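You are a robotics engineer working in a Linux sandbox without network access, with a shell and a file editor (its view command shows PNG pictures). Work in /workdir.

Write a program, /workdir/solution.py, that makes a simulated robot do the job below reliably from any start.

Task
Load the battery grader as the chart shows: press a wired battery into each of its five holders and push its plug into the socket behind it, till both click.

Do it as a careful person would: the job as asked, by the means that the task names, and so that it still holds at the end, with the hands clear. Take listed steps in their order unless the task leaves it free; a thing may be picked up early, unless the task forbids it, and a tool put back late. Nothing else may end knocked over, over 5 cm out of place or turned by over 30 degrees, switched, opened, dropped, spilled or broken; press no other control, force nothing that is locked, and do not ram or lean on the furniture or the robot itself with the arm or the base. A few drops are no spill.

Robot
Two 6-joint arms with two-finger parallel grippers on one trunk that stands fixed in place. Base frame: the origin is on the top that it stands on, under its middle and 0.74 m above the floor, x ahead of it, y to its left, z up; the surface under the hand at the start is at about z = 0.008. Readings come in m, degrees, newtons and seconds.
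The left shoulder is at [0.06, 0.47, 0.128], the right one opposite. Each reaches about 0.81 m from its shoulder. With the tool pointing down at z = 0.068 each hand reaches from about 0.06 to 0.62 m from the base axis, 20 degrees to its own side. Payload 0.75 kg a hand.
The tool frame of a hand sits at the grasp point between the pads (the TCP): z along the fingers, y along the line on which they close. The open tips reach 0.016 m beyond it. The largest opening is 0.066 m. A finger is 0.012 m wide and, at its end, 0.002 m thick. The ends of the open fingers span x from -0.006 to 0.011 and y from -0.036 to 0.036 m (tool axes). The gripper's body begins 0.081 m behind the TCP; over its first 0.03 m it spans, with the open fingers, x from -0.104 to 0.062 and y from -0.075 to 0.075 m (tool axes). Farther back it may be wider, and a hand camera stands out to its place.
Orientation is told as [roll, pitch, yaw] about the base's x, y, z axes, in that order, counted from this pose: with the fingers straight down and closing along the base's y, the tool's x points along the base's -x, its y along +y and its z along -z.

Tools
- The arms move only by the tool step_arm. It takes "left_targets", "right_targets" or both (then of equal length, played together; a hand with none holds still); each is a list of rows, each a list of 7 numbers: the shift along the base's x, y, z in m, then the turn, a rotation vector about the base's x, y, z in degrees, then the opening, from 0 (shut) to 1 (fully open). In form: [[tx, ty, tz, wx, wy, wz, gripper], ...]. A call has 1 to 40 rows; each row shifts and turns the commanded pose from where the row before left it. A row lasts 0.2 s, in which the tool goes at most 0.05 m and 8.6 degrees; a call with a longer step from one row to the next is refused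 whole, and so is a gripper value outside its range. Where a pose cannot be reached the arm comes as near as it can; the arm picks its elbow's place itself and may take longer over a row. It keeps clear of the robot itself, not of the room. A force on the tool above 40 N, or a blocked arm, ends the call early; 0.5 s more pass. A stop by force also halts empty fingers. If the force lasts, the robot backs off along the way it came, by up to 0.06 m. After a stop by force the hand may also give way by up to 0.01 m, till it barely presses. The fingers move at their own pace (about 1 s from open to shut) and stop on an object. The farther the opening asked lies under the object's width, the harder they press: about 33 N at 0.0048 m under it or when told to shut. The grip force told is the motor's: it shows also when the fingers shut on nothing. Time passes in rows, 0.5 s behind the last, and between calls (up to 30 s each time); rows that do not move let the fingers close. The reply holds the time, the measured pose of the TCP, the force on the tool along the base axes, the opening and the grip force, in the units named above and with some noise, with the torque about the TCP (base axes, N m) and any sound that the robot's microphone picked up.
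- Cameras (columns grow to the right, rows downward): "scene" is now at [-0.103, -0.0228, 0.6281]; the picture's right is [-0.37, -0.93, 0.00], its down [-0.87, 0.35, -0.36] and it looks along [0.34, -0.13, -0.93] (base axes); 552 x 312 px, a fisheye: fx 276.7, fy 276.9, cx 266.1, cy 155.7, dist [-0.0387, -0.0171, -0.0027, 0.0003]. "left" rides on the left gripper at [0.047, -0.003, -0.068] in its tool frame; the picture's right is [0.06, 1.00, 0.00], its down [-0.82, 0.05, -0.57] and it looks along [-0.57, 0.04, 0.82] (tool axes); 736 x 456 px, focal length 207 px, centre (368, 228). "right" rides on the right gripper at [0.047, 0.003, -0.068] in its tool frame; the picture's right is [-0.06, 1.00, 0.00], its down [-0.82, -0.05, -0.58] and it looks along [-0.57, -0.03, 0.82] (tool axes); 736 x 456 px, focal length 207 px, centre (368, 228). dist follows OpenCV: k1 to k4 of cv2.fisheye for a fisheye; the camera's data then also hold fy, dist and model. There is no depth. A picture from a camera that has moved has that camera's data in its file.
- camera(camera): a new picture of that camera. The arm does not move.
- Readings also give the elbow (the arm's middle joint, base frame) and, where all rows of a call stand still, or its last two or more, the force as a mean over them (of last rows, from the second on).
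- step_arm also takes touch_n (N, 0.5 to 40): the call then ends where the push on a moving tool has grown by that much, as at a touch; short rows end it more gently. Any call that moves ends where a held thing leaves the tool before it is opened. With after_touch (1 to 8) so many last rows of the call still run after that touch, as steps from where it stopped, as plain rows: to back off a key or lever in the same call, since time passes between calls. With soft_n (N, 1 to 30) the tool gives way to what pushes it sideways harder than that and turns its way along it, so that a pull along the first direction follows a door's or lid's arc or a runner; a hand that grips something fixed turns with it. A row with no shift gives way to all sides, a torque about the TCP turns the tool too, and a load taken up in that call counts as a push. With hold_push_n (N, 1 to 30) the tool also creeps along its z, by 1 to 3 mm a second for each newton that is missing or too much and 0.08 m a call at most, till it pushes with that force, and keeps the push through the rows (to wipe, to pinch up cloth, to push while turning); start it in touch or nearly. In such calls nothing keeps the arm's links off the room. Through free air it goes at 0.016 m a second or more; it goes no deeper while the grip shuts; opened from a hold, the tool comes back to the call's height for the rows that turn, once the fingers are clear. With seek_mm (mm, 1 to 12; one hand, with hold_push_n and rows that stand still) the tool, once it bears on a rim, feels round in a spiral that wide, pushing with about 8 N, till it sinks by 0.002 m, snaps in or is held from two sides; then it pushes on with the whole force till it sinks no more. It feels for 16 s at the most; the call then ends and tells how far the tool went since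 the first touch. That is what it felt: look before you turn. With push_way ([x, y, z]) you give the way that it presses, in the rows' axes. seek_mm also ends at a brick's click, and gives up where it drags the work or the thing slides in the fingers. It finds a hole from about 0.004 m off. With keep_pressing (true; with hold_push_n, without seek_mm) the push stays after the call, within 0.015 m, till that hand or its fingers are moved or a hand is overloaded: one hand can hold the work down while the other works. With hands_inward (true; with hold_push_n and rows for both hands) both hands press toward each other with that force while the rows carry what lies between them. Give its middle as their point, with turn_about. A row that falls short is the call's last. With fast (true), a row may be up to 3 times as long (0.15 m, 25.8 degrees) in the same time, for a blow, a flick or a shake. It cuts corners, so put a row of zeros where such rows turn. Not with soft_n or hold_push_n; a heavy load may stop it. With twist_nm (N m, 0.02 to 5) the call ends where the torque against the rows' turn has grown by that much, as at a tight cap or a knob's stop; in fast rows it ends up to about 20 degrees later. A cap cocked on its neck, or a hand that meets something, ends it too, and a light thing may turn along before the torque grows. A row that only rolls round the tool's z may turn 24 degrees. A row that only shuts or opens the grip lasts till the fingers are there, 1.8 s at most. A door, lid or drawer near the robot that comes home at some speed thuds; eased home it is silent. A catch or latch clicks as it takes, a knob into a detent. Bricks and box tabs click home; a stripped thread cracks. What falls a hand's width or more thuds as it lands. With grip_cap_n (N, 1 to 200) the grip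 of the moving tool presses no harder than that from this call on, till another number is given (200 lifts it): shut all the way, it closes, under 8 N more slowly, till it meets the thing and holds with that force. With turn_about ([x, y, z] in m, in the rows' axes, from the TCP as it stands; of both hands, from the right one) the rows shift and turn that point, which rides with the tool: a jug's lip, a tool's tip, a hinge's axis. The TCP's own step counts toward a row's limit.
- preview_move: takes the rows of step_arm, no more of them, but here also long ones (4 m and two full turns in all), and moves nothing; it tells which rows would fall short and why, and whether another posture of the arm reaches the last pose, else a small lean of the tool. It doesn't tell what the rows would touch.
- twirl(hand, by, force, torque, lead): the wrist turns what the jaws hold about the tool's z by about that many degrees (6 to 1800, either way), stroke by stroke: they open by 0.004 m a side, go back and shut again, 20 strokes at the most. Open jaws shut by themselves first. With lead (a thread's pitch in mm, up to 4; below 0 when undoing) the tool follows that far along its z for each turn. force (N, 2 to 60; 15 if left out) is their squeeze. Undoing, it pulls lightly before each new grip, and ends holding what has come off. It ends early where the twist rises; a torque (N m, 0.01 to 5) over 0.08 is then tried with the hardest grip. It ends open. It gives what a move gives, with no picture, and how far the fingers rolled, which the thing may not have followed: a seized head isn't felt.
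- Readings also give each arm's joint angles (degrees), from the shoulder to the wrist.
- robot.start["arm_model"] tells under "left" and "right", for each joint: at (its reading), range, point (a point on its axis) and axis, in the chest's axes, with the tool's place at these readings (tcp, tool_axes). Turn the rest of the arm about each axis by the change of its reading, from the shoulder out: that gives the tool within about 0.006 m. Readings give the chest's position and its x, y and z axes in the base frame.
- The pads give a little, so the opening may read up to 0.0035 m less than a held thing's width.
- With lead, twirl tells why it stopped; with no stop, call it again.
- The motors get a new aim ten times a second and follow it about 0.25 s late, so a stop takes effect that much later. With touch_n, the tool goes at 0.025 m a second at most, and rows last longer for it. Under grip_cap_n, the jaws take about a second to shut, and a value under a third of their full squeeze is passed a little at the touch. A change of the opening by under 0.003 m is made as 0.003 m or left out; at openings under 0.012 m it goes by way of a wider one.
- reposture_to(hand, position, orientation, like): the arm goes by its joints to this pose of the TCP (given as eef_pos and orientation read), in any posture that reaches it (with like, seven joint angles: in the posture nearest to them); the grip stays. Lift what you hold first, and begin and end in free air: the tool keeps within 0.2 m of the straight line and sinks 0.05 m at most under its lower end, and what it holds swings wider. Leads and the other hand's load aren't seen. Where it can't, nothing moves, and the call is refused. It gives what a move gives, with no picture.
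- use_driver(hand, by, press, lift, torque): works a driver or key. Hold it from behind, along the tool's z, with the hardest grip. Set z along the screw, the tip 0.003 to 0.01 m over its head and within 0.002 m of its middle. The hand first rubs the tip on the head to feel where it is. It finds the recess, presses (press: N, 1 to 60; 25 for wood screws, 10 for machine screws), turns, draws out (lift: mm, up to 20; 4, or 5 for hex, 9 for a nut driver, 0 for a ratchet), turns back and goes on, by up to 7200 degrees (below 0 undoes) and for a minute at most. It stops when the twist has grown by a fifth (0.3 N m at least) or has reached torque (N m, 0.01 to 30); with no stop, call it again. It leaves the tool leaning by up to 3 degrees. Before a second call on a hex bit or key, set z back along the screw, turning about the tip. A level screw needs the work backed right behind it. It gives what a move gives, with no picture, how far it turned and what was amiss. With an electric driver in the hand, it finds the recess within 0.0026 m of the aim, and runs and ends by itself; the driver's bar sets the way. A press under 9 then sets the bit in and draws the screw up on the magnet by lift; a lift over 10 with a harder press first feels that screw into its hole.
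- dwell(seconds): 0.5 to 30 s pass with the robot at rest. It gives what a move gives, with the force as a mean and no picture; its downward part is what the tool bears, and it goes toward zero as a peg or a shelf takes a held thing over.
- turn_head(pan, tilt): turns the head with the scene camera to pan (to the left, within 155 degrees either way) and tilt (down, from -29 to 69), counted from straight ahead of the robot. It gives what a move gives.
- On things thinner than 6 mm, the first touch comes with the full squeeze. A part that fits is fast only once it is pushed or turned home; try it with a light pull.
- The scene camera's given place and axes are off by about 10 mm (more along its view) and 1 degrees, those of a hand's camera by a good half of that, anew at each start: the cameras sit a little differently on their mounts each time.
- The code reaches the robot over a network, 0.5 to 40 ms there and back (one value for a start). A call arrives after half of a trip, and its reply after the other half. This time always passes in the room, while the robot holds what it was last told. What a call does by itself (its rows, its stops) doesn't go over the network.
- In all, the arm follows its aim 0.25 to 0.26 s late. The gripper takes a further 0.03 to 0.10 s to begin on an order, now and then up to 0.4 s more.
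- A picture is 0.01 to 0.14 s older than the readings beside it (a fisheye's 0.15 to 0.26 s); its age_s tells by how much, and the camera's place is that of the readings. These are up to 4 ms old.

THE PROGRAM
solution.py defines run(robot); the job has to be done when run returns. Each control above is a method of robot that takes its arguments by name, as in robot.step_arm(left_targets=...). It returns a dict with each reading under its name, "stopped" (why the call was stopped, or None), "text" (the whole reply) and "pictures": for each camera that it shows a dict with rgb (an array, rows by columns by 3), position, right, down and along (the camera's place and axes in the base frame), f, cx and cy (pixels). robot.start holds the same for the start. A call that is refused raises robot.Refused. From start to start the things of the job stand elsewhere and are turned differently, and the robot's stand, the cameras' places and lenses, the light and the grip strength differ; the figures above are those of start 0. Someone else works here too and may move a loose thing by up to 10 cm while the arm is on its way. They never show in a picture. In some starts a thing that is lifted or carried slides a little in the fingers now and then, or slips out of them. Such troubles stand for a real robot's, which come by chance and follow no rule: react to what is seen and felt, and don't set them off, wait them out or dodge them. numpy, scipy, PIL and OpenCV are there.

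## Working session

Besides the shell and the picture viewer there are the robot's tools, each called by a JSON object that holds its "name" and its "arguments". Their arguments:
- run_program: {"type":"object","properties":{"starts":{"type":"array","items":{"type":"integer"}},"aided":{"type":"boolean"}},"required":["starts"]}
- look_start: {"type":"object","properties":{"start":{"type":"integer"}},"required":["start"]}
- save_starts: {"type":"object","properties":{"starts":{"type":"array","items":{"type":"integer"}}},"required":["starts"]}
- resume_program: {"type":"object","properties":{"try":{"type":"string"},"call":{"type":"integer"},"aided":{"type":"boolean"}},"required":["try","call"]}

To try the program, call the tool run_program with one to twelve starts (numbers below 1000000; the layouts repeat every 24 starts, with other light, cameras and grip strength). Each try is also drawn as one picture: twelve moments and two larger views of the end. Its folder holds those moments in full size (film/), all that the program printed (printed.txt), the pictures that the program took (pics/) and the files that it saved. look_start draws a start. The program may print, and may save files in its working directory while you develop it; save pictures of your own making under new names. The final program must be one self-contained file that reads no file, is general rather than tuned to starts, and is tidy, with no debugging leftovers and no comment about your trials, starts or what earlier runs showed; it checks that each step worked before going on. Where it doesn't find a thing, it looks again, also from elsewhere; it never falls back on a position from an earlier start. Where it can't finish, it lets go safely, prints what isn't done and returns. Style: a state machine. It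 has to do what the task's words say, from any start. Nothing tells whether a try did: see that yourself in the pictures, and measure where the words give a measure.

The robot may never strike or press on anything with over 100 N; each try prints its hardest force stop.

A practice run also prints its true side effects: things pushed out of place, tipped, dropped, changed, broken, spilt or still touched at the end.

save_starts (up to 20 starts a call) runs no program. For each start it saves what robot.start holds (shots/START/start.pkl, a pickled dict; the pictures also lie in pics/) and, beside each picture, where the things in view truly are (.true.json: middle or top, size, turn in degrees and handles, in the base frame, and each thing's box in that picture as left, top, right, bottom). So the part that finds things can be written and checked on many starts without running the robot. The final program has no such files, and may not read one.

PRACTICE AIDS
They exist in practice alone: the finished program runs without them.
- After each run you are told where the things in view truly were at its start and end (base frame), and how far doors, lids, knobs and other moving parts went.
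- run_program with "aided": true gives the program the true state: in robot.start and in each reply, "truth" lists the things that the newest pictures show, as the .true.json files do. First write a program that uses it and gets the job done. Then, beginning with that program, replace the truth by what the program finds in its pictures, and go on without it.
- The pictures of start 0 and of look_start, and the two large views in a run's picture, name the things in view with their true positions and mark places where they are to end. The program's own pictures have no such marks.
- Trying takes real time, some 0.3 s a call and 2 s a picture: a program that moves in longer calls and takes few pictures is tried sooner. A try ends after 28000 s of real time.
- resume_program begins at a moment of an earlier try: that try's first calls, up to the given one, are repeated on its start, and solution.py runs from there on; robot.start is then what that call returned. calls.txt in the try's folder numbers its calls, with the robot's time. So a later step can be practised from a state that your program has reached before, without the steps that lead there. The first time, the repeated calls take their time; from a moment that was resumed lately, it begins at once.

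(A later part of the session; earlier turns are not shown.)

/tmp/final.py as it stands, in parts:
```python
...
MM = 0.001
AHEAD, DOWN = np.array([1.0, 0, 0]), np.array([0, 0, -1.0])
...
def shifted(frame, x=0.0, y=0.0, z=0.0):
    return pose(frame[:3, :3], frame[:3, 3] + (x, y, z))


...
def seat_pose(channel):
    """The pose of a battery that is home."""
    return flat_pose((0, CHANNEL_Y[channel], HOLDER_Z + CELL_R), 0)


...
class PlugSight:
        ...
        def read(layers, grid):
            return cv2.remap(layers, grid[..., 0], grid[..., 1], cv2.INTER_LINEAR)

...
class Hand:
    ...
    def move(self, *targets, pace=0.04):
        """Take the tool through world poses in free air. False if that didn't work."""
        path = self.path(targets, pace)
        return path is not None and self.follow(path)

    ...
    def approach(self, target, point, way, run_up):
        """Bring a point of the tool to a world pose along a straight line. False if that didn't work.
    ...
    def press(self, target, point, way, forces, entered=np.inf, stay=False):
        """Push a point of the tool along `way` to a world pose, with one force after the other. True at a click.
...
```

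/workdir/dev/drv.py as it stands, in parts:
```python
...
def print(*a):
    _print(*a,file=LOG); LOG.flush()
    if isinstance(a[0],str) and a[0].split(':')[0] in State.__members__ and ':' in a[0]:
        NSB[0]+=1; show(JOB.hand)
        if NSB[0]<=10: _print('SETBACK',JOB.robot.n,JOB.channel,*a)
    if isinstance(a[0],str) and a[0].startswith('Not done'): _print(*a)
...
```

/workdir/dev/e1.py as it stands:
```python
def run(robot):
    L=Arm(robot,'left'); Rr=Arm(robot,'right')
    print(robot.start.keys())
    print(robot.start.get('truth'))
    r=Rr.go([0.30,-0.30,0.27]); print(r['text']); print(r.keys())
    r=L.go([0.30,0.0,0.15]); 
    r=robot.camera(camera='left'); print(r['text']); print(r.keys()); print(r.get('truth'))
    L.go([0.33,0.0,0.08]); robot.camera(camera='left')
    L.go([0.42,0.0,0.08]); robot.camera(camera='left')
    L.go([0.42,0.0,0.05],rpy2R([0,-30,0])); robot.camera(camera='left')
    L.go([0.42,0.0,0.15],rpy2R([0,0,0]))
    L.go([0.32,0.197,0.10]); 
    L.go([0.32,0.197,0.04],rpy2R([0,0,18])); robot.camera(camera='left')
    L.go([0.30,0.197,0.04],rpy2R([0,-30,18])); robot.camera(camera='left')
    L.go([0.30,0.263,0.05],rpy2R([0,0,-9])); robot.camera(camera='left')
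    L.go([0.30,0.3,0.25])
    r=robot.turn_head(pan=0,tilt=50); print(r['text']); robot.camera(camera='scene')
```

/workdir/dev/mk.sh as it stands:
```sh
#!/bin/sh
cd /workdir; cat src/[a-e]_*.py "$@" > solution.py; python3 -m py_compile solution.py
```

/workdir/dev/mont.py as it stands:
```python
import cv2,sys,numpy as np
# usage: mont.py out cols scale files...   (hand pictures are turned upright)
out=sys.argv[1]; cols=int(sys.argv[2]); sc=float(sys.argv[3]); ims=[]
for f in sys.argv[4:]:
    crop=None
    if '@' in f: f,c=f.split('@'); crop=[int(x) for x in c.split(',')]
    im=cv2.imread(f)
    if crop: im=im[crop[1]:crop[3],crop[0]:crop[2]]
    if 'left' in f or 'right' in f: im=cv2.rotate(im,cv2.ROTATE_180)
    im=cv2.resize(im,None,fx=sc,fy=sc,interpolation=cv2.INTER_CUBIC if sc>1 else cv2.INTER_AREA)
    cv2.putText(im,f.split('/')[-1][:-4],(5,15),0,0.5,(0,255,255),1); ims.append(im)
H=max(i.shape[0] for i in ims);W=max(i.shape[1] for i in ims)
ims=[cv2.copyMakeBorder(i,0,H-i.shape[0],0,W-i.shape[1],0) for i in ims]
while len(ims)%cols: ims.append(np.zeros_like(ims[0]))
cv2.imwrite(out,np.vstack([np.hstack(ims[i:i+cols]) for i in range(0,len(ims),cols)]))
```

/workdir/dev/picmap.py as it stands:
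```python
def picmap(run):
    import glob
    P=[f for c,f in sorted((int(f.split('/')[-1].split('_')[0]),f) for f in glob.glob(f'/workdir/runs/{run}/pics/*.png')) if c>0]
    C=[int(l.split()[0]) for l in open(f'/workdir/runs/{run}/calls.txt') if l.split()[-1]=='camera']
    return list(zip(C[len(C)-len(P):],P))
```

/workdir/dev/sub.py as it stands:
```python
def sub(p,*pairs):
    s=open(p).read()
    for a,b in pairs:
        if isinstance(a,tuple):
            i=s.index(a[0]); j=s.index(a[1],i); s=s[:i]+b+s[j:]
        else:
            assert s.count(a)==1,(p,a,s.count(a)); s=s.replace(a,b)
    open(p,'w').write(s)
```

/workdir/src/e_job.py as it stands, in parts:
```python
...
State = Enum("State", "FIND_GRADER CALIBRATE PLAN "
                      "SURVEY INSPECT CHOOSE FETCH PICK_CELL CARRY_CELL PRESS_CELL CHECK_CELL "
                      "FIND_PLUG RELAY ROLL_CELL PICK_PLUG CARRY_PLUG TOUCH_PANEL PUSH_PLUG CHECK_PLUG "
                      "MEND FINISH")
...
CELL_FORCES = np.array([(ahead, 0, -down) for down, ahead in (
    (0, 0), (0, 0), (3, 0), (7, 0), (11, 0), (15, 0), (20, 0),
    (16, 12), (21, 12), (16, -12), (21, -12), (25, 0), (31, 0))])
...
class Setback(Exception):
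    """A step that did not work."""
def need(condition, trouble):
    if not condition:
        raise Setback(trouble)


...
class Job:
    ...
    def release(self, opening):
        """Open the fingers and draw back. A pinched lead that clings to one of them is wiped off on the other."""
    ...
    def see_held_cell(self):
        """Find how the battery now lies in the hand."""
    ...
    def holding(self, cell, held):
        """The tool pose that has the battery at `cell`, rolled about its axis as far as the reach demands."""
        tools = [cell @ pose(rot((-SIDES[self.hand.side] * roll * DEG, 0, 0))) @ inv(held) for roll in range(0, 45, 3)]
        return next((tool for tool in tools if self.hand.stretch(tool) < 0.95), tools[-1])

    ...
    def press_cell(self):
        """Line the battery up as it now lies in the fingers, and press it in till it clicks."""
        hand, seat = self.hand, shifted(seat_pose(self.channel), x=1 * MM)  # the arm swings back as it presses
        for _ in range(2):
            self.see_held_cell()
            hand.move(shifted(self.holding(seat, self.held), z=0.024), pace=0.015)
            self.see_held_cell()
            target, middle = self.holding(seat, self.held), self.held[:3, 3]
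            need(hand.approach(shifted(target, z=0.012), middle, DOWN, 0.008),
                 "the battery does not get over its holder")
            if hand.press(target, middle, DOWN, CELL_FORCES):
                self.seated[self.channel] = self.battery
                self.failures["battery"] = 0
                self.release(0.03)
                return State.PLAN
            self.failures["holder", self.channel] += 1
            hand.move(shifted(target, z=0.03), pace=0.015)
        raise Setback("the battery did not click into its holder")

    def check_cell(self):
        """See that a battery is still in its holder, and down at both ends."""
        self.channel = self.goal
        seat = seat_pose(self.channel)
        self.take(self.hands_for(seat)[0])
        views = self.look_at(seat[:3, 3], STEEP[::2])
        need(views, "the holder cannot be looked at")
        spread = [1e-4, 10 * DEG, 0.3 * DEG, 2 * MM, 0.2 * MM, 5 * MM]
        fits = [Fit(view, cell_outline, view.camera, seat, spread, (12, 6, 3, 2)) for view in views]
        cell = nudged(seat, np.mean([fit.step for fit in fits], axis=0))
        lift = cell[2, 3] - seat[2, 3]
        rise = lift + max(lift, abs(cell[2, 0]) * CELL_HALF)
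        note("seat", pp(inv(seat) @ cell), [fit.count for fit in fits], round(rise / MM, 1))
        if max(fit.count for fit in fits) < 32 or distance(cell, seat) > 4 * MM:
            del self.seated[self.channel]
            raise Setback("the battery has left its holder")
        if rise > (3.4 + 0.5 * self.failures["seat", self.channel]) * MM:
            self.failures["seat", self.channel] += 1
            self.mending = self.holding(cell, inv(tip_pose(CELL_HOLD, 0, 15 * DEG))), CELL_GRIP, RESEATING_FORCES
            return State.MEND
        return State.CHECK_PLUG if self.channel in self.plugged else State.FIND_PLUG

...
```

```bash
cd /workdir && for r in 081_start4814 081_start4815 082_start4819 082_start4820 082_start4821; do echo $r; grep -v -E "^[0-9]+ [0-9.]+ s (step_arm|camera|turn_head|preview_move)$" runs/$r/calls.txt | cut -c1-200 | head -12; ls runs/$r/pics | wc -l; done; cat dev/pc.py; cat dev/lg.sh; cat /tmp/e1.py
```

```text
081_start4814
464
081_start4815
284
082_start4819
294
082_start4820
292
082_start4821
314
# usage: pc.py run cols scale crop call call ... : the program's pictures taken at or just after these calls
import sys,glob,subprocess
run,cols,sc,crop=sys.argv[1:5]
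exec(open('/workdir/dev/picmap.py').read()); P=picmap(run)
fs=[next(p for c,p in P if c>=int(n)) for n in sys.argv[5:]]
subprocess.run(['python3','/workdir/dev/mont.py','/tmp/m.png',cols,sc]+[f+('' if crop=='-' else '@'+crop) for f in fs])
#!/bin/sh
# usage: lg.sh run [from] [to] : short log
awk -v a="${2:-0}" -v b="${3:-99999}" '/^[A-Z_]+ [0-9]+ /{p=($2>=a && $2<=b)} p' /workdir/runs/$1/log.txt | grep -v -E '^    [0-9-]*:\(|^PLAN' | cut -c1-170
def STOP(job,state):
    h=job.hands['left']; _print(state,job.robot.n,(h.joints()/DEG).round(),h.tip().round(3),h.reply['stopped'],(between(h.reading(),h.command)).round(3))
    if state==State.FIND_PLUG:
        job.take(h); _print(len(job.look_at((0,0.13,0.02),STEEP)),h.tip().round(3)); return True
```

View /workdir/runs/082_start4819/film.png

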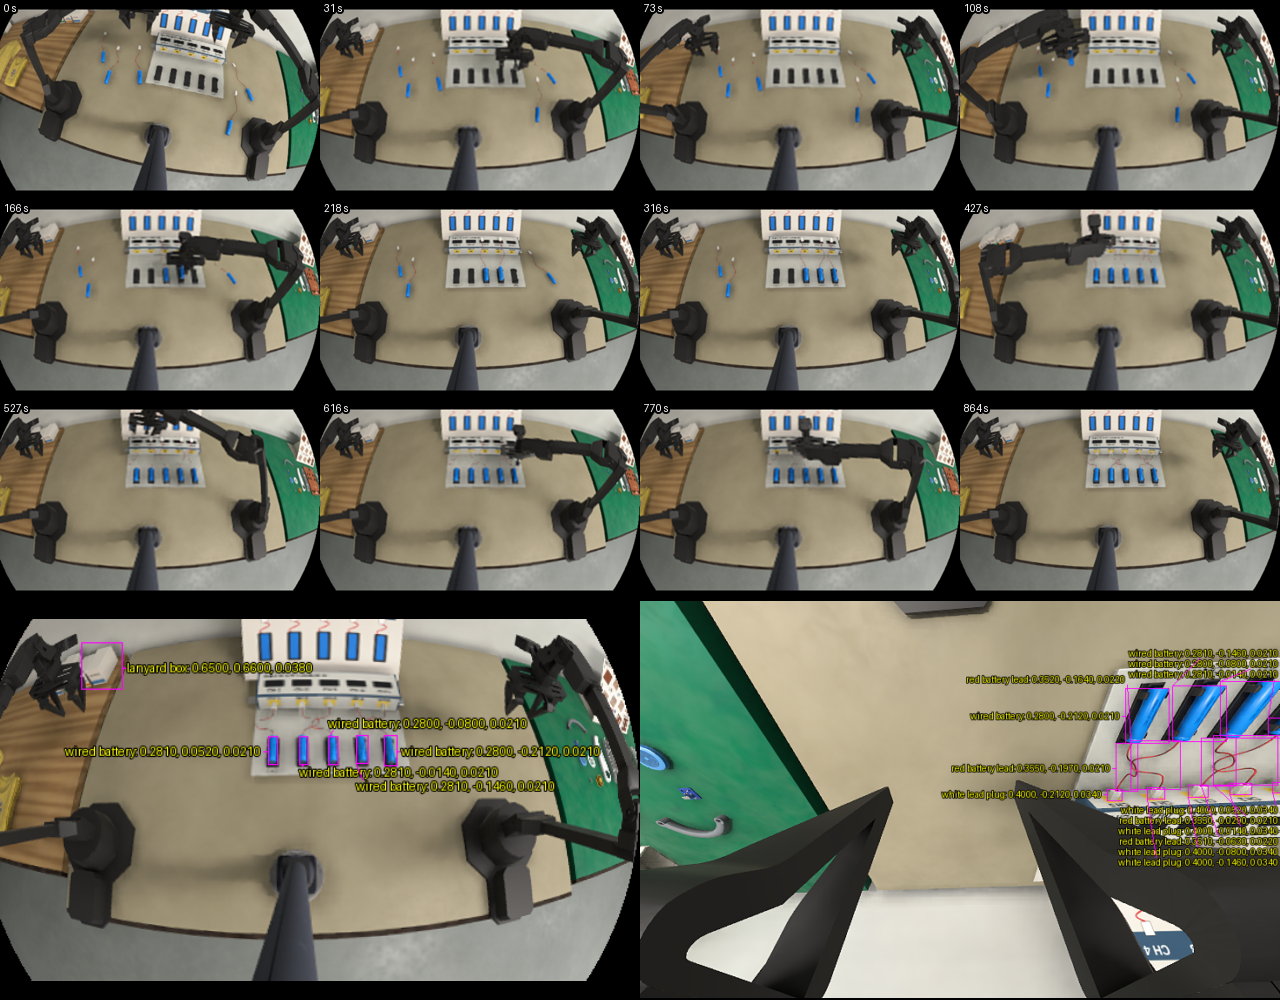

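```bash
cd /workdir && cat > /tmp/e1.py <<'EOF'
def STOP(job,state):
    return len(job.seated)==5
EOF
dev/mk.sh dev/x_dev.py dev/drv.py /tmp/e1.py && echo ok
```

```text
ok
```

{"name": "run_program", "arguments": {"starts": [4814,4815,4819,4820,4821], "aided": true}}

```text
start 4814: the program ran to its end; ended at 403 s after 380 calls; force stops 0; side effects: none; picture: runs/083_start4814/film.png
truly, at the start (base frame, m): red battery lead middle [0.306, 0.42, 0.003]; wired battery middle [0.23, 0.389, 0.009], turned -75.0 degrees; white lead plug middle [0.36, 0.391, 0.004], turned -119.0 degrees; red battery lead middle [0.206, 0.241, 0.003]; wired battery middle [0.108, 0.261, 0.009], turned -96.0 degrees; white lead plug middle [0.287, 0.242, 0.005], turned -97.0 degrees; red battery lead middle [0.304, 0.235, 0.005]; wired battery middle [0.229, 0.239, 0.011], turned -102.0 degrees; white lead plug middle [0.36, 0.237, 0.004], turned -69.0 degrees; red battery lead middle [0.301, -0.339, 0.003]; wired battery middle [0.215, -0.288, 0.009], turned -115.0 degrees; white lead plug middle [0.377, -0.365, 0.004], turned -115.0 degrees; red battery lead middle [0.29, -0.453, 0.003]; wired battery middle [0.204, -0.503, 0.009], turned -65.0 degrees; white lead plug middle [0.366, -0.426, 0.004], turned -65.0 degrees; loading chart middle [0.601, -0.126, 0.133], turned -90.0 degrees
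truly, at the end (base frame, m): red battery lead middle [0.361, -0.006, 0.013]; wired battery middle [0.281, -0.014, 0.021], turned -90.0 degrees; white lead plug middle [0.395, -0.054, 0.012], turned -147.0 degrees; red battery lead middle [0.374, -0.09, 0.042]; wired battery middle [0.28, -0.08, 0.021], turned -90.0 degrees; white lead plug middle [0.443, -0.082, 0.081], turned -95.0 degrees; red battery lead middle [0.351, 0.069, 0.013]; wired battery middle [0.281, 0.052, 0.021], turned -90.0 degrees; red battery lead middle [0.373, -0.159, 0.041]; wired battery middle [0.28, -0.146, 0.021], turned -90.0 degrees; white lead plug middle [0.442, -0.158, 0.082], turned -97.0 degrees; red battery lead middle [0.373, -0.205, 0.038]; wired battery middle [0.28, -0.212, 0.021], turned -90.0 degrees; white lead plug middle [0.434, -0.215, 0.085], turned -105.0 degrees; loading chart middle [0.601, -0.126, 0.133], turned -90.0 degrees
seated [0, 1, 2, 3, 4] plugged set() MB 298

start 4815: the program ran to its end; ended at 323 s after 297 calls; force stops 0; side effects: none; picture: runs/083_start4815/film.png
truly, at the start (base frame, m): red battery lead middle [0.178, 0.278, 0.003]; wired battery middle [0.09, 0.23, 0.009], turned -66.0 degrees; white lead plug middle [0.254, 0.304, 0.004], turned -66.0 degrees; red battery lead middle [0.326, 0.229, 0.003]; wired battery middle [0.226, 0.236, 0.009], turned -89.0 degrees; white lead plug middle [0.405, 0.24, 0.004], turned -89.0 degrees; red battery lead middle [0.294, 0.202, 0.003]; wired battery middle [0.195, 0.189, 0.009], turned -87.0 degrees; white lead plug middle [0.374, 0.199, 0.004], turned -87.0 degrees; red battery lead middle [0.237, -0.347, 0.003]; wired battery middle [0.142, -0.318, 0.009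], turned -102.0 degrees; white lead plug middle [0.317, -0.354, 0.004], turned -102.0 degrees; red battery lead middle [0.433, -0.428, 0.003]; wired battery middle [0.336, -0.405, 0.009], turned -108.0 degrees; loading chart middle [0.61, -0.115, 0.133], turned -93.0 degrees
truly, at the end (base frame, m): red battery lead middle [0.374, -0.005, 0.041]; wired battery middle [0.28, -0.014, 0.021], turned -90.0 degrees; red battery lead middle [0.374, 0.041, 0.041]; wired battery middle [0.28, 0.052, 0.021], turned -90.0 degrees; white lead plug middle [0.442, 0.047, 0.083], turned -94.0 degrees; red battery lead middle [0.372, -0.067, 0.04]; wired battery middle [0.279, -0.08, 0.021], turned -90.0 degrees; red battery lead middle [0.372, -0.159, 0.04]; wired battery middle [0.279, -0.146, 0.021], turned -90.0 degrees; white lead plug middle [0.437, -0.154, 0.083], turned -92.0 degrees; red battery lead middle [0.374, -0.201, 0.042]; wired battery middle [0.281, -0.212, 0.021], turned -90.0 degrees; white lead plug middle [0.442, -0.207, 0.083], turned -86.0 degrees; loading chart middle [0.61, -0.115, 0.133], turned -93.0 degrees
seated [0, 1, 2, 3, 4] plugged set() MB 191

start 4819: the program ran to its end; ended at 324 s after 303 calls; force stops 0; side effects: none; picture: runs/083_start4819/film.png
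truly, at the start (base frame, m): red battery lead middle [0.414, 0.379, 0.003]; wired battery middle [0.322, 0.339, 0.009], turned -71.0 degrees; white lead plug middle [0.491, 0.399, 0.004], turned -71.0 degrees; red battery lead middle [0.315, 0.269, 0.003]; wired battery middle [0.215, 0.274, 0.009], turned -87.0 degrees; white lead plug middle [0.394, 0.283, 0.004], turned -87.0 degrees; red battery lead middle [0.336, 0.162, 0.003]; wired battery middle [0.242, 0.129, 0.009], turned -75.0 degrees; white lead plug middle [0.415, 0.174, 0.004], turned -75.0 degrees; red battery lead middle [0.188, -0.323, 0.003]; wired battery middle [0.092, -0.295, 0.009], turned -101.0 degrees; white lead plug middle [0.268, -0.329, 0.004], turned -101.0 degrees; red battery lead middle [0.359, -0.356, 0.003]; wired battery middle [0.276, -0.411, 0.009], turned -61.0 degrees; white lead plug middle [0.433, -0.325, 0.004], turned -61.0 degrees; loading chart middle [0.61, -0.07, 0.133], turned -90.0 degrees
truly, at the end (base frame, m): red battery lead middle [0.373, 0.063, 0.042]; wired battery middle [0.279, 0.052, 0.021], turned -90.0 degrees; white lead plug middle [0.441, 0.063, 0.082], turned -82.0 degrees; red battery lead middle [0.374, -0.025, 0.042]; wired battery middle [0.28, -0.014, 0.021], turned -90.0 degrees; white lead plug middle [0.442, -0.02, 0.082], turned -95.0 degrees; red battery lead middle [0.373, -0.068, 0.04]; wired battery middle [0.279, -0.08, 0.021], turned -90.0 degrees; white lead plug middle [0.439, -0.069, 0.083], turned -86.0 degrees; red battery lead middle [0.373, -0.159, 0.041]; wired battery middle [0.28, -0.146, 0.021], turned -90.0 degrees; white lead plug middle [0.441, -0.156, 0.083], turned -96.0 degrees; red battery lead middle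 [0.374, -0.201, 0.041]; wired battery middle [0.28, -0.212, 0.021], turned -90.0 degrees; white lead plug middle [0.441, -0.208, 0.083], turned -88.0 degrees; loading chart middle [0.61, -0.07, 0.133], turned -90.0 degrees
seated [0, 1, 2, 3, 4] plugged set() MB 206

start 4820: the program ran to its end; ended at 406 s after 390 calls; force stops 2, the hardest at 42 N; side effects: none; picture: runs/083_start4820/film.png
truly, at the start (base frame, m): red battery lead middle [0.405, 0.294, 0.003]; wired battery middle [0.306, 0.309, 0.009], turned -103.0 degrees; white lead plug middle [0.481, 0.269, 0.004], turned -103.0 degrees; red battery lead middle [0.202, 0.114, 0.003]; wired battery middle [0.102, 0.12, 0.009], turned -88.0 degrees; white lead plug middle [0.281, 0.126, 0.004], turned -88.0 degrees; red battery lead middle [0.298, 0.242, 0.003]; wired battery middle [0.23, 0.239, 0.009], turned -120.0 degrees; white lead plug middle [0.36, 0.238, 0.004], turned -86.0 degrees; red battery lead middle [0.348, -0.39, 0.003]; wired battery middle [0.251, -0.367, 0.009], turned -98.0 degrees; white lead plug middle [0.428, -0.392, 0.004], turned -98.0 degrees; red battery lead middle [0.28, -0.382, 0.008]; wired battery middle [0.185, -0.386, 0.009], turned -122.0 degrees; white lead plug middle [0.359, -0.357, 0.004], turned -90.0 degrees; loading chart middle [0.614, -0.073, 0.133], turned -89.0 degrees
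truly, at the end (base frame, m): red battery lead middle [0.374, -0.004, 0.041]; wired battery middle [0.281, -0.014, 0.021], turned -90.0 degrees; red battery lead middle [0.374, -0.092, 0.042]; wired battery middle [0.28, -0.08, 0.021], turned -90.0 degrees; red battery lead middle [0.336, 0.089, 0.011]; wired battery middle [0.281, 0.052, 0.021], turned -90.0 degrees; red battery lead middle [0.373, -0.157, 0.041]; wired battery middle [0.28, -0.146, 0.021], turned -90.0 degrees; white lead plug middle [0.44, -0.15, 0.083], turned -92.0 degrees; red battery lead middle [0.361, -0.166, 0.038]; wired battery middle [0.28, -0.212, 0.021], turned -90.0 degrees; white lead plug middle [0.42, -0.117, 0.07], turned -66.0 degrees; loading chart middle [0.614, -0.073, 0.133], turned -89.0 degrees
SETBACK 165 2 PRESS_CELL: the battery did not click into its holder
seated [0, 1, 2, 3, 4] plugged set() MB 205

start 4821: the program ran to its end; ended at 465 s after 441 calls; force stops 1, the hardest at 44 N; side effects: none; picture: runs/083_start4821/film.png
truly, at the start (base frame, m): red battery lead middle [0.039, 0.303, 0.003]; wired battery middle [-0.055, 0.268, 0.009], turned -74.0 degrees; white lead plug middle [0.117, 0.318, 0.004], turned -74.0 degrees; red battery lead middle [0.113, 0.31, 0.003]; wired battery middle [0.02, 0.347, 0.009], turned -107.0 degrees; white lead plug middle [0.192, 0.296, 0.004], turned -107.0 degrees; wired battery middle [-0.017, 0.163, 0.009], turned -72.0 degrees; red battery lead middle [0.068, -0.219, 0.003]; wired battery middle [-0.02, -0.171, 0.009], turned -114.0 degrees; wired battery middle [0.027, -0.26, 0.009], turned -88.0 degrees; white lead plug middle [0.206, -0.255, 0.004], turned -88.0 degrees; loading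 chart middle [0.453, -0.012, 0.133], turned -90.0 degrees
truly, at the end (base frame, m): wired battery middle [0.131, 0.036, 0.021], turned -90.0 degrees; red battery lead middle [0.226, 0.09, 0.047]; wired battery middle [0.131, 0.102, 0.021], turned -90.0 degrees; white lead plug middle [0.3, 0.079, 0.076], turned -130.0 degrees; red battery lead middle [0.224, -0.018, 0.042]; wired battery middle [0.131, -0.03, 0.021], turned -90.0 degrees; red battery lead middle [0.224, -0.11, 0.042]; wired battery middle [0.131, -0.096, 0.021], turned -90.0 degrees; white lead plug middle [0.293, -0.111, 0.083], turned -100.0 degrees; red battery lead middle [0.224, -0.174, 0.041]; wired battery middle [0.131, -0.162, 0.021], turned -90.0 degrees; white lead plug middle [0.292, -0.177, 0.084], turned -98.0 degrees; loading chart middle [0.453, -0.012, 0.133], turned -90.0 degrees
SETBACK 380 0 PRESS_CELL: the battery did not click into its holder
seated [0, 1, 2, 3, 4] plugged set() MB 214
```

```bash
cd /workdir && cp bak/final_v1.py solution.py; for s in 4820 4821; do echo == $s; awk '/^[A-Z_]+ [0-9]+ /{p=($1=="PRESS_CELL")} p' runs/083_start$s/log.txt | cut -c1-700; done | head -90
```

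```text
== 4820
PRESS_CELL 117 left 2
    held cell [-3.4 -0.1  1.6] [ 0.2 -3.5 -0. ] [45, 49, 47]
    held cell [-0.1  0.   0.2] [0.1 0.3 0. ] [47, 48, 38]
   [138] ['stopped in row 2 (left hand): the force on the tool passed its limit at 42 N (the readings are from after the stop); the commanded pose is now the measured one']
    0:(0.3 1.3 9.4|-0)[15.9 6.5 9.4] 0:(0.6 0.5 8.8|1)[15.9 5.5 9.4] 3:(0.4 0.0 8.0|4)[15.9 5.5 8.4] 7:(0.1 -0.0 5.3|10)[15.9 5.5 5.4] 11:(0.0 -0.1 5.2|16)[15.9 5.5 5.4] 15:(-0.8 -0.0 2.8|17)[14.9 5.5 3.4] 20:(-0.8 -0.3 1.7|26)[14.9 5.5 3.4] 16:(-1.3 0.4 1.8|20)[14.9 5.5 3.4] 21:(-0.5 0.4 0.7|23)[14.9 5.5 3.4] 16:(0.0 -1.1 -1.1|17)[14.9 5.5 3.4] 21:(-0.1 -1.2 -1.1|24)[14.9 5.5 3.4] 25:(-0.5 -0.6 -1.1|25)[14.9 5.5 3.4] 31:(0.0 -0.3 -0.9|-0)[14.9 5.5 3.4]
    held cell [-0.6  0.1  3.4] [-0.2 -2.3  0. ] [44, 29, 39]
    held cell [-0.1 -0.   0.2] [0.  0.4 0. ] [44, 34, 36]
   [163] ['stopped in row 2 (left hand): the force on the tool passed its limit at 40 N (the readings are from after the stop); the commanded pose is now the measured one']
    0:(-0.4 -0.6 12.5|-0)[15.0 5.5 12.4] 0:(-0.3 -0.9 12.4|0)[15.0 4.5 12.4] 3:(-1.4 -0.0 8.7|2)[14.0 5.5 8.4] 7:(-1.7 -0.3 7.3|6)[13.0 5.5 7.4] 11:(-2.5 -0.2 3.9|8)[13.0 5.5 4.4] 15:(-2.7 -0.2 2.8|16)[13.0 5.5 3.4] 20:(-2.8 -0.3 2.8|19)[13.0 5.5 3.4] 16:(-2.7 0.5 2.6|18)[13.0 5.5 3.4] 21:(-2.8 0.5 2.6|23)[13.0 5.5 3.4] 16:(-2.5 -0.9 2.7|18)[13.0 5.5 3.4] 21:(-2.6 -0.9 2.7|23)[13.0 5.5 3.4] 25:(-2.9 -0.5 2.8|26)[13.0 5.5 3.4] 31:(-2.6 -0.2 3.0|-2)[13.0 5.5 3.4]
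PRESS_CELL: the battery did not click into its holder
    left tip [ 5.2  0.2 43.5] rot [-5.9 -9.6  0.4] F [-1.7  3.2 -2.1] w 0.0172 g 33.4 n 165
   [171] ['left hand out of reach, approached as far as the arm can: row 3 (row 3: the arm is stretched; short by 0.017 m and 0.0 degrees)']
PRESS_CELL 207 right 2
    held cell [-3.3  0.   0.6] [ 0.4 -4.6 -0. ] [44, 50, 42]
    held cell [-0.1 -0.1  0.2] [-0.2  0.2 -0. ] [43, 34, 36]
   [221] ['heard: snap']
    0:(-0.4 0.3 10.6|0)[0.1 -4.3 10.2] 0:(-0.2 0.1 9.6|1)[0.1 -4.3 9.2] 3:(-0.5 0.1 8.1|5)[0.1 -4.3 8.2] 7:(-0.6 0.2 6.9|9)[0.1 -4.3 7.2] 11:(-0.9 0.3 2.1|10)[-0.9 -4.3 2.2] 22:(-1.2 0.1 -1.4|20)[-0.9 -4.3 1.2]
PRESS_CELL 244 right 3
    held cell [-3.2  0.1  1.1] [ 0.  -2.7 -0. ] [42, 46, 40]
    held cell [-0. -0.  0.] [-0.1 -0.   0. ] [45, 38, 38]
   [260] ['heard: snap']
    0:(-0.6 0.6 10.4|0)[-1.8 -4.3 11.1] 0:(-0.7 0.5 9.2|2)[-1.8 -4.3 10.1] 3:(-0.8 0.1 7.5|4)[-1.8 -4.3 8.1] 7:(-1.2 0.0 4.1|7)[-1.8 -4.3 4.1] 11:(-1.6 0.1 0.8|13)[-1.8 -4.3 1.1] 22:(-1.5 0.1 -0.8|25)[-1.8 -4.3 1.1]
PRESS_CELL 283 left 1
    held cell [-4.1 -0.1  1.7] [ 0.2 -3.8 -0. ] [47, 51, 46]
    held cell [-0. -0.  0.] [-0.2  0.1 -0. ] [46, 47, 39]
   [298] ['heard: snap']
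    0:(-0.4 0.5 9.5|-0)[14.3 6.5 10.4] 0:(-0.2 -0.0 8.5|2)[14.3 5.5 9.4] 3:(-0.2 -0.1 7.2|4)[14.3 5.5 8.4] 7:(-0.5 -0.1 3.8|7)[14.3 5.5 4.4] 11:(-0.8 -0.1 0.8|16)[14.3 5.5 1.4] 22:(-1.1 -0.2 -1.2|26)[14.3 5.5 1.4]
PRESS_CELL 330 right 4
    held cell [-0.1  0.1  0.8] [-0.3  1.1 -0. ] [47, 28, 28]
    held cell [-0.1 -0.   0.3] [-0.   0.4 -0. ] [47, 28, 26]
   [350] ['heard: snap']
    0:(-0.3 0.3 10.9|1)[-1.6 -4.3 11.2] 0:(-0.1 0.3 10.1|1)[-1.6 -4.3 10.2] 3:(-0.6 0.2 8.0|4)[-1.6 -4.3 8.2] 7:(-0.8 0.1 6.5|8)[-1.6 -4.3 7.2] 11:(-1.7 0.1 2.0|8)[-2.6 -4.3 2.2] 15:(-1.8 0.2 1.2|23)[-2.6 -4.3 1.2] 22:(-1.8 0.3 -0.2|25)[-2.6 -4.3 1.2]
PRESS_CELL 372 left 0
    held cell [-4.2 -0.1  1.6] [ 0.2 -3.7 -0. ] [46, 48, 44]
    held cell [ 0. -0. -0.] [-0.1 -0.1  0. ] [47, 47, 40]
   [386] ['heard: snap']
    0:(-0.4 0.2 10.3|1)[13.5 5.5 10.6] 0:(-0.3 0.1 9.7|1)[13.5 5.5 9.6] 3:(0.3 0.0 8.1|3)[14.5 5.5 8.6] 7:(0.2 -0.1 5.5|7)[14.5 5.5 5.6] 11:(-0.6 0.0 1.9|10)[13.5 5.5 2.6] 15:(-0.9 -0.2 0.8|19)[13.5 5.5 1.6] 22:(-1.4 -0.3 -0.2|25)[13.5 5.5 1.6]
== 4821
PRESS_CELL 121 right 3
    held cell [-3.8  0.1  1.2] [-0.6 -3.8  0. ] [44, 52, 43]
    held cell [-0.1  0.   0.1] [0.1 0.1 0. ] [49, 49, 41]
   [146] ['heard: snap']
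    0:(0.1 -0.1 8.6|2)[-1.5 -0.8 8.3] 0:(0.1 -0.0 8.6|2)[-1.5 -0.8 8.3] 3:(0.3 -0.0 7.7|4)[-2.5 -0.8 8.3] 7:(-0.1 -0.2 5.7|8)[-2.5 -0.8 6.3] 11:(-0.4 -0.1 1.8|9)[-2.5 -0.8 2.3] 22:(-0.1 -0.2 1.1|24)[-2.5 -0.8 1.3]
PRESS_CELL 169 left 2
    held cell [-3.3  0.1  1.3] [ 0.2 -3.4 -0. ] [40, 51, 40]
    held cell [ 0. -0. -0.] [ 0.1 -0.1 -0. ] [48, 48, 40]
   [183] ['heard: snap']
    0:(0.5 -0.7 10.1|0)[1.0 -1.4 9.5] 0:(0.6 0.3 8.9|0)[1.0 -0.4 8.5] 3:(0.4 0.2 7.0|5)[1.0 -0.4 6.5] 7:(0.5 0.3 6.4|12)[1.0 -0.4 5.5] 11:(0.1 0.2 1.5|11)[0.0 -0.4 1.5] 22:(-0.1 0.2 -1.1|23)[0.0 -0.4 0.5]
PRESS_CELL 205 right 4
    held cell [-3.   0.1  1.2] [-0.3 -3.4  0. ] [44, 51, 43]
    held cell [-0.   0.1  0.1] [0.1 0.2 0. ] [49, 48, 39]
   [221] ['heard: snap']
    0:(0.0 -1.1 9.8|1)[-1.3 -1.8 10.4] 0:(0.3 -0.1 8.6|1)[-1.3 -0.8 9.4] 3:(0.4 -0.1 7.1|7)[-1.3 -0.8 7.4] 7:(0.4 -0.3 5.1|11)[-1.3 -0.8 5.4] 11:(-0.4 -0.2 2.1|10)[-2.3 -0.8 2.4] 15:(-0.1 -0.1 0.9|24)[-2.3 -0.8 1.4] 22:(-0.1 -0.1 -0.0|26)[-2.3 -0.8 1.4]
PRESS_CELL 291 left 1
    held cell [-3.9  0.1  1.5] [-0.1 -3.6  0. ] [40, 49, 39]
    held cell [-0.1 -0.   0.2] [0.1 0.3 0. ] [43, 35, 34]
   [306] ['heard: snap']
    0:(0.1 -0.5 10.3|0)[-0.1 -1.2 9.4] 0:(0.2 -0.5 9.6|1)[-0.1 -1.2 8.4] 3:(0.3 -0.1 7.9|6)[-0.1 -0.2 7.4] 7:(0.3 0.0 6.5|12)[-0.1 -0.2 6.4] 11:(0.0 0.3 1.2|10)[-0.1 -0.2 0.4] 22:(0.0 0.5 0.2|26)[-0.1 -0.2 0.4]
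PRESS_CELL 329 left 0
    held cell [-4.6  0.1  1.4] [ 0.2 -3.7 -0. ] [33, 44, 28]
    held cell [ 0.  -0.1 -0.1] [-0.  -0.1  0. ] [38, 38, 29]
    0:(0.8 -0.1 11.2|1)[0.8 -0.2 10.3] 0:(0.8 -0.0 9.8|1)[0.8 -0.2 8.3] 3:(1.0 -0.1 7.6|5)[0.8 -0.2 7.3] 7:(1.0 -0.1 5.4|14)[0.8 -0.2 4.3] 11:(0.6 -0.1 3.9|17)[0.8 -0.2 3.3] 15:(0.5 -0.1 3.3|23)[0.8 -0.2 3.3] 20:(0.5 -0.1 1.7|25)[0.8 -0.2 3.3] 16:(0.5 -0.2 1.8|21)[0.8 -0.2 3.3] 21:(1.4 -0.2 0.3|22)[0.8 -0.2 3.3] 16:(0.0 0.1 -2.0|19)[-1.2 -0.2 1.3] 21:(0.0 0.1 -2.0|27)[-1.2 -0.2 1.3] 25:(0.0 0.1 -1.9|29)[-1.2 -0.2 1.3] 31:(0.1 0.1 -1.9|36)[-1.2 -0.2 1.3]
    held cell [-0.5  0.1  4.2] [ 0.1 -0.1 -0. ] [39, 25, 28]
    held cell [-0.1  0.1  0.1] [-0.   0.3 -0. ] [38, 30, 28]
   [378] ['stopped in row 2 (left hand): the force on the tool passed its limit at 44 N (the readings are from after the stop); the commanded pose is now the measured one']
    0:(0.4 -0.1 10.2|1)[0.7 -0.2 9.3] 0:(0.5 0.1 8.7|3)[0.7 -0.2 7.3] 3:(0.7 0.1 7.1|9)[0.7 -0.2 6.3] 7:(1.0 0.2 5.4|12)[0.7 -0.2 4.3] 11:(0.5 0.0 4.1|20)[0.7 -0.2 3.3] 15:(0.5 0.1 4.1|24)[0.7 -0.2 3.3] 20:(0.5 0.1 3.8|28)[0.7 -0.2 3.3] 16:(0.5 0.0 3.7|21)[0.7 -0.2 3.3] 21:(0.5 0.1 3.7|26)[0.7 -0.2 3.3] 16:(0.0 0.2 2.5|24)[-0.3 -0.2 2.3] 21:(0.0 0.3 2.4|33)[-0.3 -0.2 2.3] 25:(-0.2 0.1 2.6|3)[-0.3 -0.2 2.3]
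PRESS_CELL: the battery did not click into its holder
    left tip [  7.3 131.1  42.9] rot [  0.  -11.7   0.1] F [-0.7  0.2 -2.5] w 0.0175 g 30.4 n 380
PRESS_CELL 422 left 0
    held cell [-4.8 -0.   3.4] [-0.  -2.3  0. ] [30, 39, 29]
    held cell [-0.   0.1  0.1] [ 0. -0. -0.] [38, 31, 28]
   [437] ['heard: snap']
    0:(0.2 -0.4 10.2|1)[0.7 -0.1 9.2] 0:(0.5 -0.0 8.8|3)[0.7 -0.1 7.2] 3:(0.6 -0.1 7.5|7)[0.7 -0.1 6.2] 7:(0.6 -0.0 5.5|9)[0.7 -0.1 4.2] 11:(-0.5 0.2 2.1|10)[-0.3 -0.1 1.2] 22:(-0.2 0.2 0.7|23)[-0.3 -0.1 0.2]
```

```bash
cd /workdir && cat > /tmp/st.py <<'EOF'
import glob,re,numpy as np,collections
rows=[]
for f in sorted(glob.glob('runs/07[0-9]*/log.txt')+glob.glob('runs/08*/log.txt')):
    state=None;k=0
    for l in open(f):
        m=re.match(r'([A-Z_]+) (\d+) (\w+) (\w+)',l)
        if m: state=m.groups();k=0;continue
        if state and state[0]=='PRESS_CELL' and re.match(r'\s+0:\(',l):
            st=[(int(a),float(x),float(y),float(z),int(F)) for a,x,y,z,F in re.findall(r'(\d+):\((\S+) (\S+) (\S+)\|(-?\d+)\)',l)]
            tr=[tuple(map(float,t)) for t in re.findall(r'\[(\S+) (\S+) (\S+)\]',l)]
            rows.append((f[5:-8],state[2],state[3],k,st,tr));k+=1
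first=[r for r in rows if r[3]==0]
print(len(first),sorted(collections.Counter(len(r[4]) for r in first).items()))
ok=[r for r in first if len(r[4])<=8]
for i in (3,4): x=np.array([r[4][i][1] for r in ok]); print('ok x at step',i,x.mean().round(2),x.std().round(2),np.percentile(x,[0,2,10,50,90,98,100]).round(1))
for side in('left','right'):
  for ch in '01234':
    x=np.array([r[4][4][1] for r in ok if r[1]==side and r[2]==ch])
    if len(x): print(side,ch,len(x),x.mean().round(2),x.std().round(2))
for r in rows:
    if len(r[4])>8 or r[3]: print(*r[:4],len(r[4]),' '.join('%.1f/%.1f'%(s[1],s[3]) for s in r[4][3:]))
EOF
python3 /tmp/st.py
```

```text
130 [(5, 1), (6, 88), (7, 31), (8, 6), (9, 1), (10, 1), (13, 2)]
ok x at step 3 -0.49 0.67 [-2.5 -2.  -1.3 -0.5  0.4  0.6  0.9]
ok x at step 4 -1.06 0.72 [-2.9 -2.8 -2.  -1.  -0.2  0.2  0.7]
left 0 25 -1.06 0.66
left 1 26 -0.97 0.6
left 2 25 -0.89 0.94
right 2 1 -0.9 0.0
right 3 25 -1.29 0.71
right 4 24 -1.1 0.59
076_start75 right 4 0 9 -0.4/5.7 -0.7/4.3 -0.0/0.9 -0.0/-0.0 0.8/-1.5 0.6/-2.8
083_start4815 right 3 0 10 -0.9/5.2 -0.8/3.1 -0.2/0.3 -0.3/0.3 -0.1/0.2 0.6/-2.3 0.4/-2.6
083_start4820 left 2 0 13 0.1/5.3 0.0/5.2 -0.8/2.8 -0.8/1.7 -1.3/1.8 -0.5/0.7 0.0/-1.1 -0.1/-1.1 -0.5/-1.1 0.0/-0.9
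083_start4820 left 2 1 13 -1.7/7.3 -2.5/3.9 -2.7/2.8 -2.8/2.8 -2.7/2.6 -2.8/2.6 -2.5/2.7 -2.6/2.7 -2.9/2.8 -2.6/3.0
083_start4821 left 0 0 13 1.0/5.4 0.6/3.9 0.5/3.3 0.5/1.7 0.5/1.8 1.4/0.3 0.0/-2.0 0.0/-2.0 0.0/-1.9 0.1/-1.9
083_start4821 left 0 1 12 1.0/5.4 0.5/4.1 0.5/4.1 0.5/3.8 0.5/3.7 0.5/3.7 0.0/2.5 0.0/2.4 -0.2/2.6
```

```bash
cd /workdir && awk '/^[A-Z_]+ [0-9]+ /{p=($1=="PRESS_CELL" && $4=="3")} p' runs/083_start4815/log.txt | cut -c1-600; echo; dev/lg.sh 078_start112 200 250; echo; dev/lg.sh 078_start108 180 235
```

```text
PRESS_CELL 120 right 3
    held cell [ 0.3 -0.1  0.3] [0.4 0.4 0. ] [46, 46, 48]
    held cell [ 0.2 -0.   0.1] [0.  0.5 0. ] [47, 46, 47]
   [138] ['heard: snap']
    0:(-0.0 0.4 10.4|1)[-0.7 3.6 11.8] 0:(-0.4 0.1 9.1|1)[-0.7 3.6 10.8] 3:(-0.2 -0.1 7.7|4)[-0.7 3.6 8.8] 7:(-0.9 -0.1 5.2|9)[-0.7 3.6 6.8] 11:(-0.8 0.1 3.1|13)[-0.7 3.6 4.8] 15:(-0.2 0.0 0.3|18)[-0.7 3.6 2.8] 20:(-0.3 0.1 0.3|23)[-0.7 3.6 2.8] 16:(-0.1 -0.3 0.2|20)[-0.7 3.6 2.8] 21:(0.6 -0.1 -2.3|20)[0.3 3.6 0.8] 22:(0.4 0.2 -2.6|21)[0.3 3.6 0.8]

SURVEY 214 left 1
INSPECT 218 left 1
CHOOSE 218 left 1
    chose [ -98.  -365.     7.6] [-1.7  1.  -0. ] [ 0.171 -0.    -0.007] -> 4 []
PICK_CELL 218 right 4
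   [227] ["right hand out of reach, approached as far as the arm can: row 2 (row 2: the arm would meet the robot's body; short by 0.006 m and 0.0 degrees)"]
PICK_CELL: the fingers do not get around it
    right tip [ -96.3 -364.7   12.4] rot [ -0.1 -13.1  -1.1] F [0.3 0.7 0.9] w 0.0279 g 0.1 n 227
   [228] ["right hand out of reach, approached as far as the arm can: row 1 (row 1: the arm would meet the robot's body; short by 0.007 m and 1.0 degrees)"]
SURVEY 231 right 4
INSPECT 234 right 4
    cell [ -97.6 -364.5    6.4] [-1.6  0.1  0. ] [ 0.56 -0.98]
    lead 5 0.42 0 [ 0.171 -0.    -0.009]
CHOOSE 249 right 4
    chose [-93.9 287.7   6.3] [100.   -0.3  -0. ] [-0.059 -0.095 -0.003] -> 0 []

SURVEY 183 left 1
INSPECT 187 left 1
CHOOSE 187 left 1
    chose [-181.8  373.9    9.2] [19.8  1.   0. ] [ 0.173 -0.001 -0.009] -> 0 []
PICK_CELL 187 left 0
   preview left hand would fall short: row 6, 7 (row 6: the arm would meet the robot's body; short by 0.06 m and 0.0 degrees; another posture of the arm reaches 
   preview left hand would fall short: row 8, 9, 10 (row 8: the arm would meet the robot's body; short by 0.005 m and 0.0 degrees; another posture of the arm rea
   preview left hand would fall short: row 5, 6 (row 5: the arm would meet the robot's body; short by 0.056 m and 0.0 degrees; another posture of the arm reaches
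   preview left hand would fall short: row 6, 7 (row 6: the arm would meet the robot's body; short by 0.054 m and 0.0 degrees; another posture of the arm reaches
   [193] ["left hand out of reach, approached as far as the arm can: row 8 (row 8: the arm would meet the robot's body; short by 0.007 m and 0.0 degrees)"]
PICK_CELL: the way to the battery is blocked
    left tip [-182.6  378.9   57.1] rot [ 22.5 -11.8  15.3] F [-0.3 -1.1  1. ] w 0.0402 g 0.1 n 193
SURVEY 197 left 0
INSPECT 200 left 0
    cell [-181.3  371.2    8.7] [19.9  1.1  0. ] [ 0.33 -0.91]
    lead 5 0.4 0 [ 0.173  0.001 -0.008]
CHOOSE 215 left 0
    chose [-125.5 -408.4    7.9] [22.5 -1.8 -0.1] [ 0.172 -0.003 -0.016] -> 3 []
PICK_CELL 217 right 3
   preview right hand would fall short: row 6 (row 6: the arm would meet the robot's body; short by 0.03 m and 0.0 degrees; another posture of the arm reaches th
   preview right hand would fall short: row 8 (row 8: the arm would meet the robot's body; short by 0.045 m and 1.0 degrees; another posture of the arm reaches t
   preview right hand would fall short: row 6 (row 6: the arm would meet the robot's body; short by 0.015 m and 0.0 degrees; another posture of the arm reaches t
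CARRY_CELL 231 right 3
PRESS_CELL 234 right 3
    held cell [-0.3 -0.   0.5] [0.5 0.9 0. ] [43, 32, 28]
    held cell [-0.  -0.   0.2] [-0.   0.4 -0. ] [44, 31, 29]
   [248] ['heard: snap']
```

```bash
cd /workdir && cat dev/picmap.py; python3 dev/pc.py 078_start112 3 0.55 - 205 212 216 220 230 240; sed -n 205,232p runs/078_start112/calls.txt | tr '\n' ';'
```

```text
def picmap(run):
    import glob
    P=[f for c,f in sorted((int(f.split('/')[-1].split('_')[0]),f) for f in glob.glob(f'/workdir/runs/{run}/pics/*.png')) if c>0]
    C=[int(l.split()[0]) for l in open(f'/workdir/runs/{run}/calls.txt') if l.split()[-1]=='camera']
    return list(zip(C[len(C)-len(P):],P))
205 216.7 s step_arm;206 217.6 s step_arm;207 218.6 s step_arm;208 219.5 s step_arm;209 220.4 s step_arm;210 221.4 s step_arm;211 222.3 s step_arm;212 223.9 s step_arm;213 224.8 s step_arm;214 226.2 s step_arm;215 227.3 s step_arm;216 230.9 s step_arm;217 231.9 s turn_head;218 231.9 s camera;219 233.6 s preview_move;220 235.5 s step_arm;221 235.5 s camera;222 236.9 s step_arm;223 237.9 s step_arm;224 237.9 s camera;225 238.9 s step_arm;226 239.9 s step_arm;227 240.8 s step_arm;228 241.6 s step_arm;229 242.3 s step_arm;230 243.7 s step_arm;231 245.4 s step_arm;232 246.8 s step_arm;
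```

```bash
cd /workdir && cat > /tmp/t3.py <<'EOF'
exec(open("dev/sub.py").read())
sub("src/e_job.py",
    (("        hand, seat = self.hand, shifted(seat_pose(self.channel), x=1 * MM)", "    def check_cell(self):"),
'''        hand, seat = self.hand, shifted(seat_pose(self.channel), x=0.5 * MM)  # the arm swings back as it presses
        self.see_held_cell()
        hand.move(shifted(self.holding(seat, self.held), z=0.024), pace=0.015)
        self.see_held_cell()
        target, middle = self.holding(seat, self.held), self.held[:3, 3]
        need(hand.approach(shifted(target, z=0.012), middle, DOWN, 0.008), "the battery does not get over its holder")
        if not hand.press(target, middle, DOWN, CELL_FORCES):
            self.failures["holder", self.channel] += 1
            hand.move(shifted(target, z=0.03), pace=0.015)
            self.see_held_cell()
            raise Setback("the battery did not click into its holder")
        self.seated[self.channel] = self.battery
        self.failures["battery"] = 0
        self.release(0.03)
        return State.PLAN

'''))
EOF
python3 /tmp/t3.py && python3 dev/final.py && cp solution.py bak/final_v2.py && diff bak/final_v1.py solution.py | wc -l
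```

```text
once: ['calibrate', 'carry_cell', 'carry_plug', 'check_cell', 'check_plug', 'choose', 'fetch', 'find_plug', 'finish', 'inspect', 'mend', 'pick_cell', 'pick_plug', 'press_cell', 'push_plug', 'relay', 'roll_cell', 'touch_panel']
undefined: set()
attributes never read: set()
2083 lines; over 120: 0 over 130: 0 max 120
31
```

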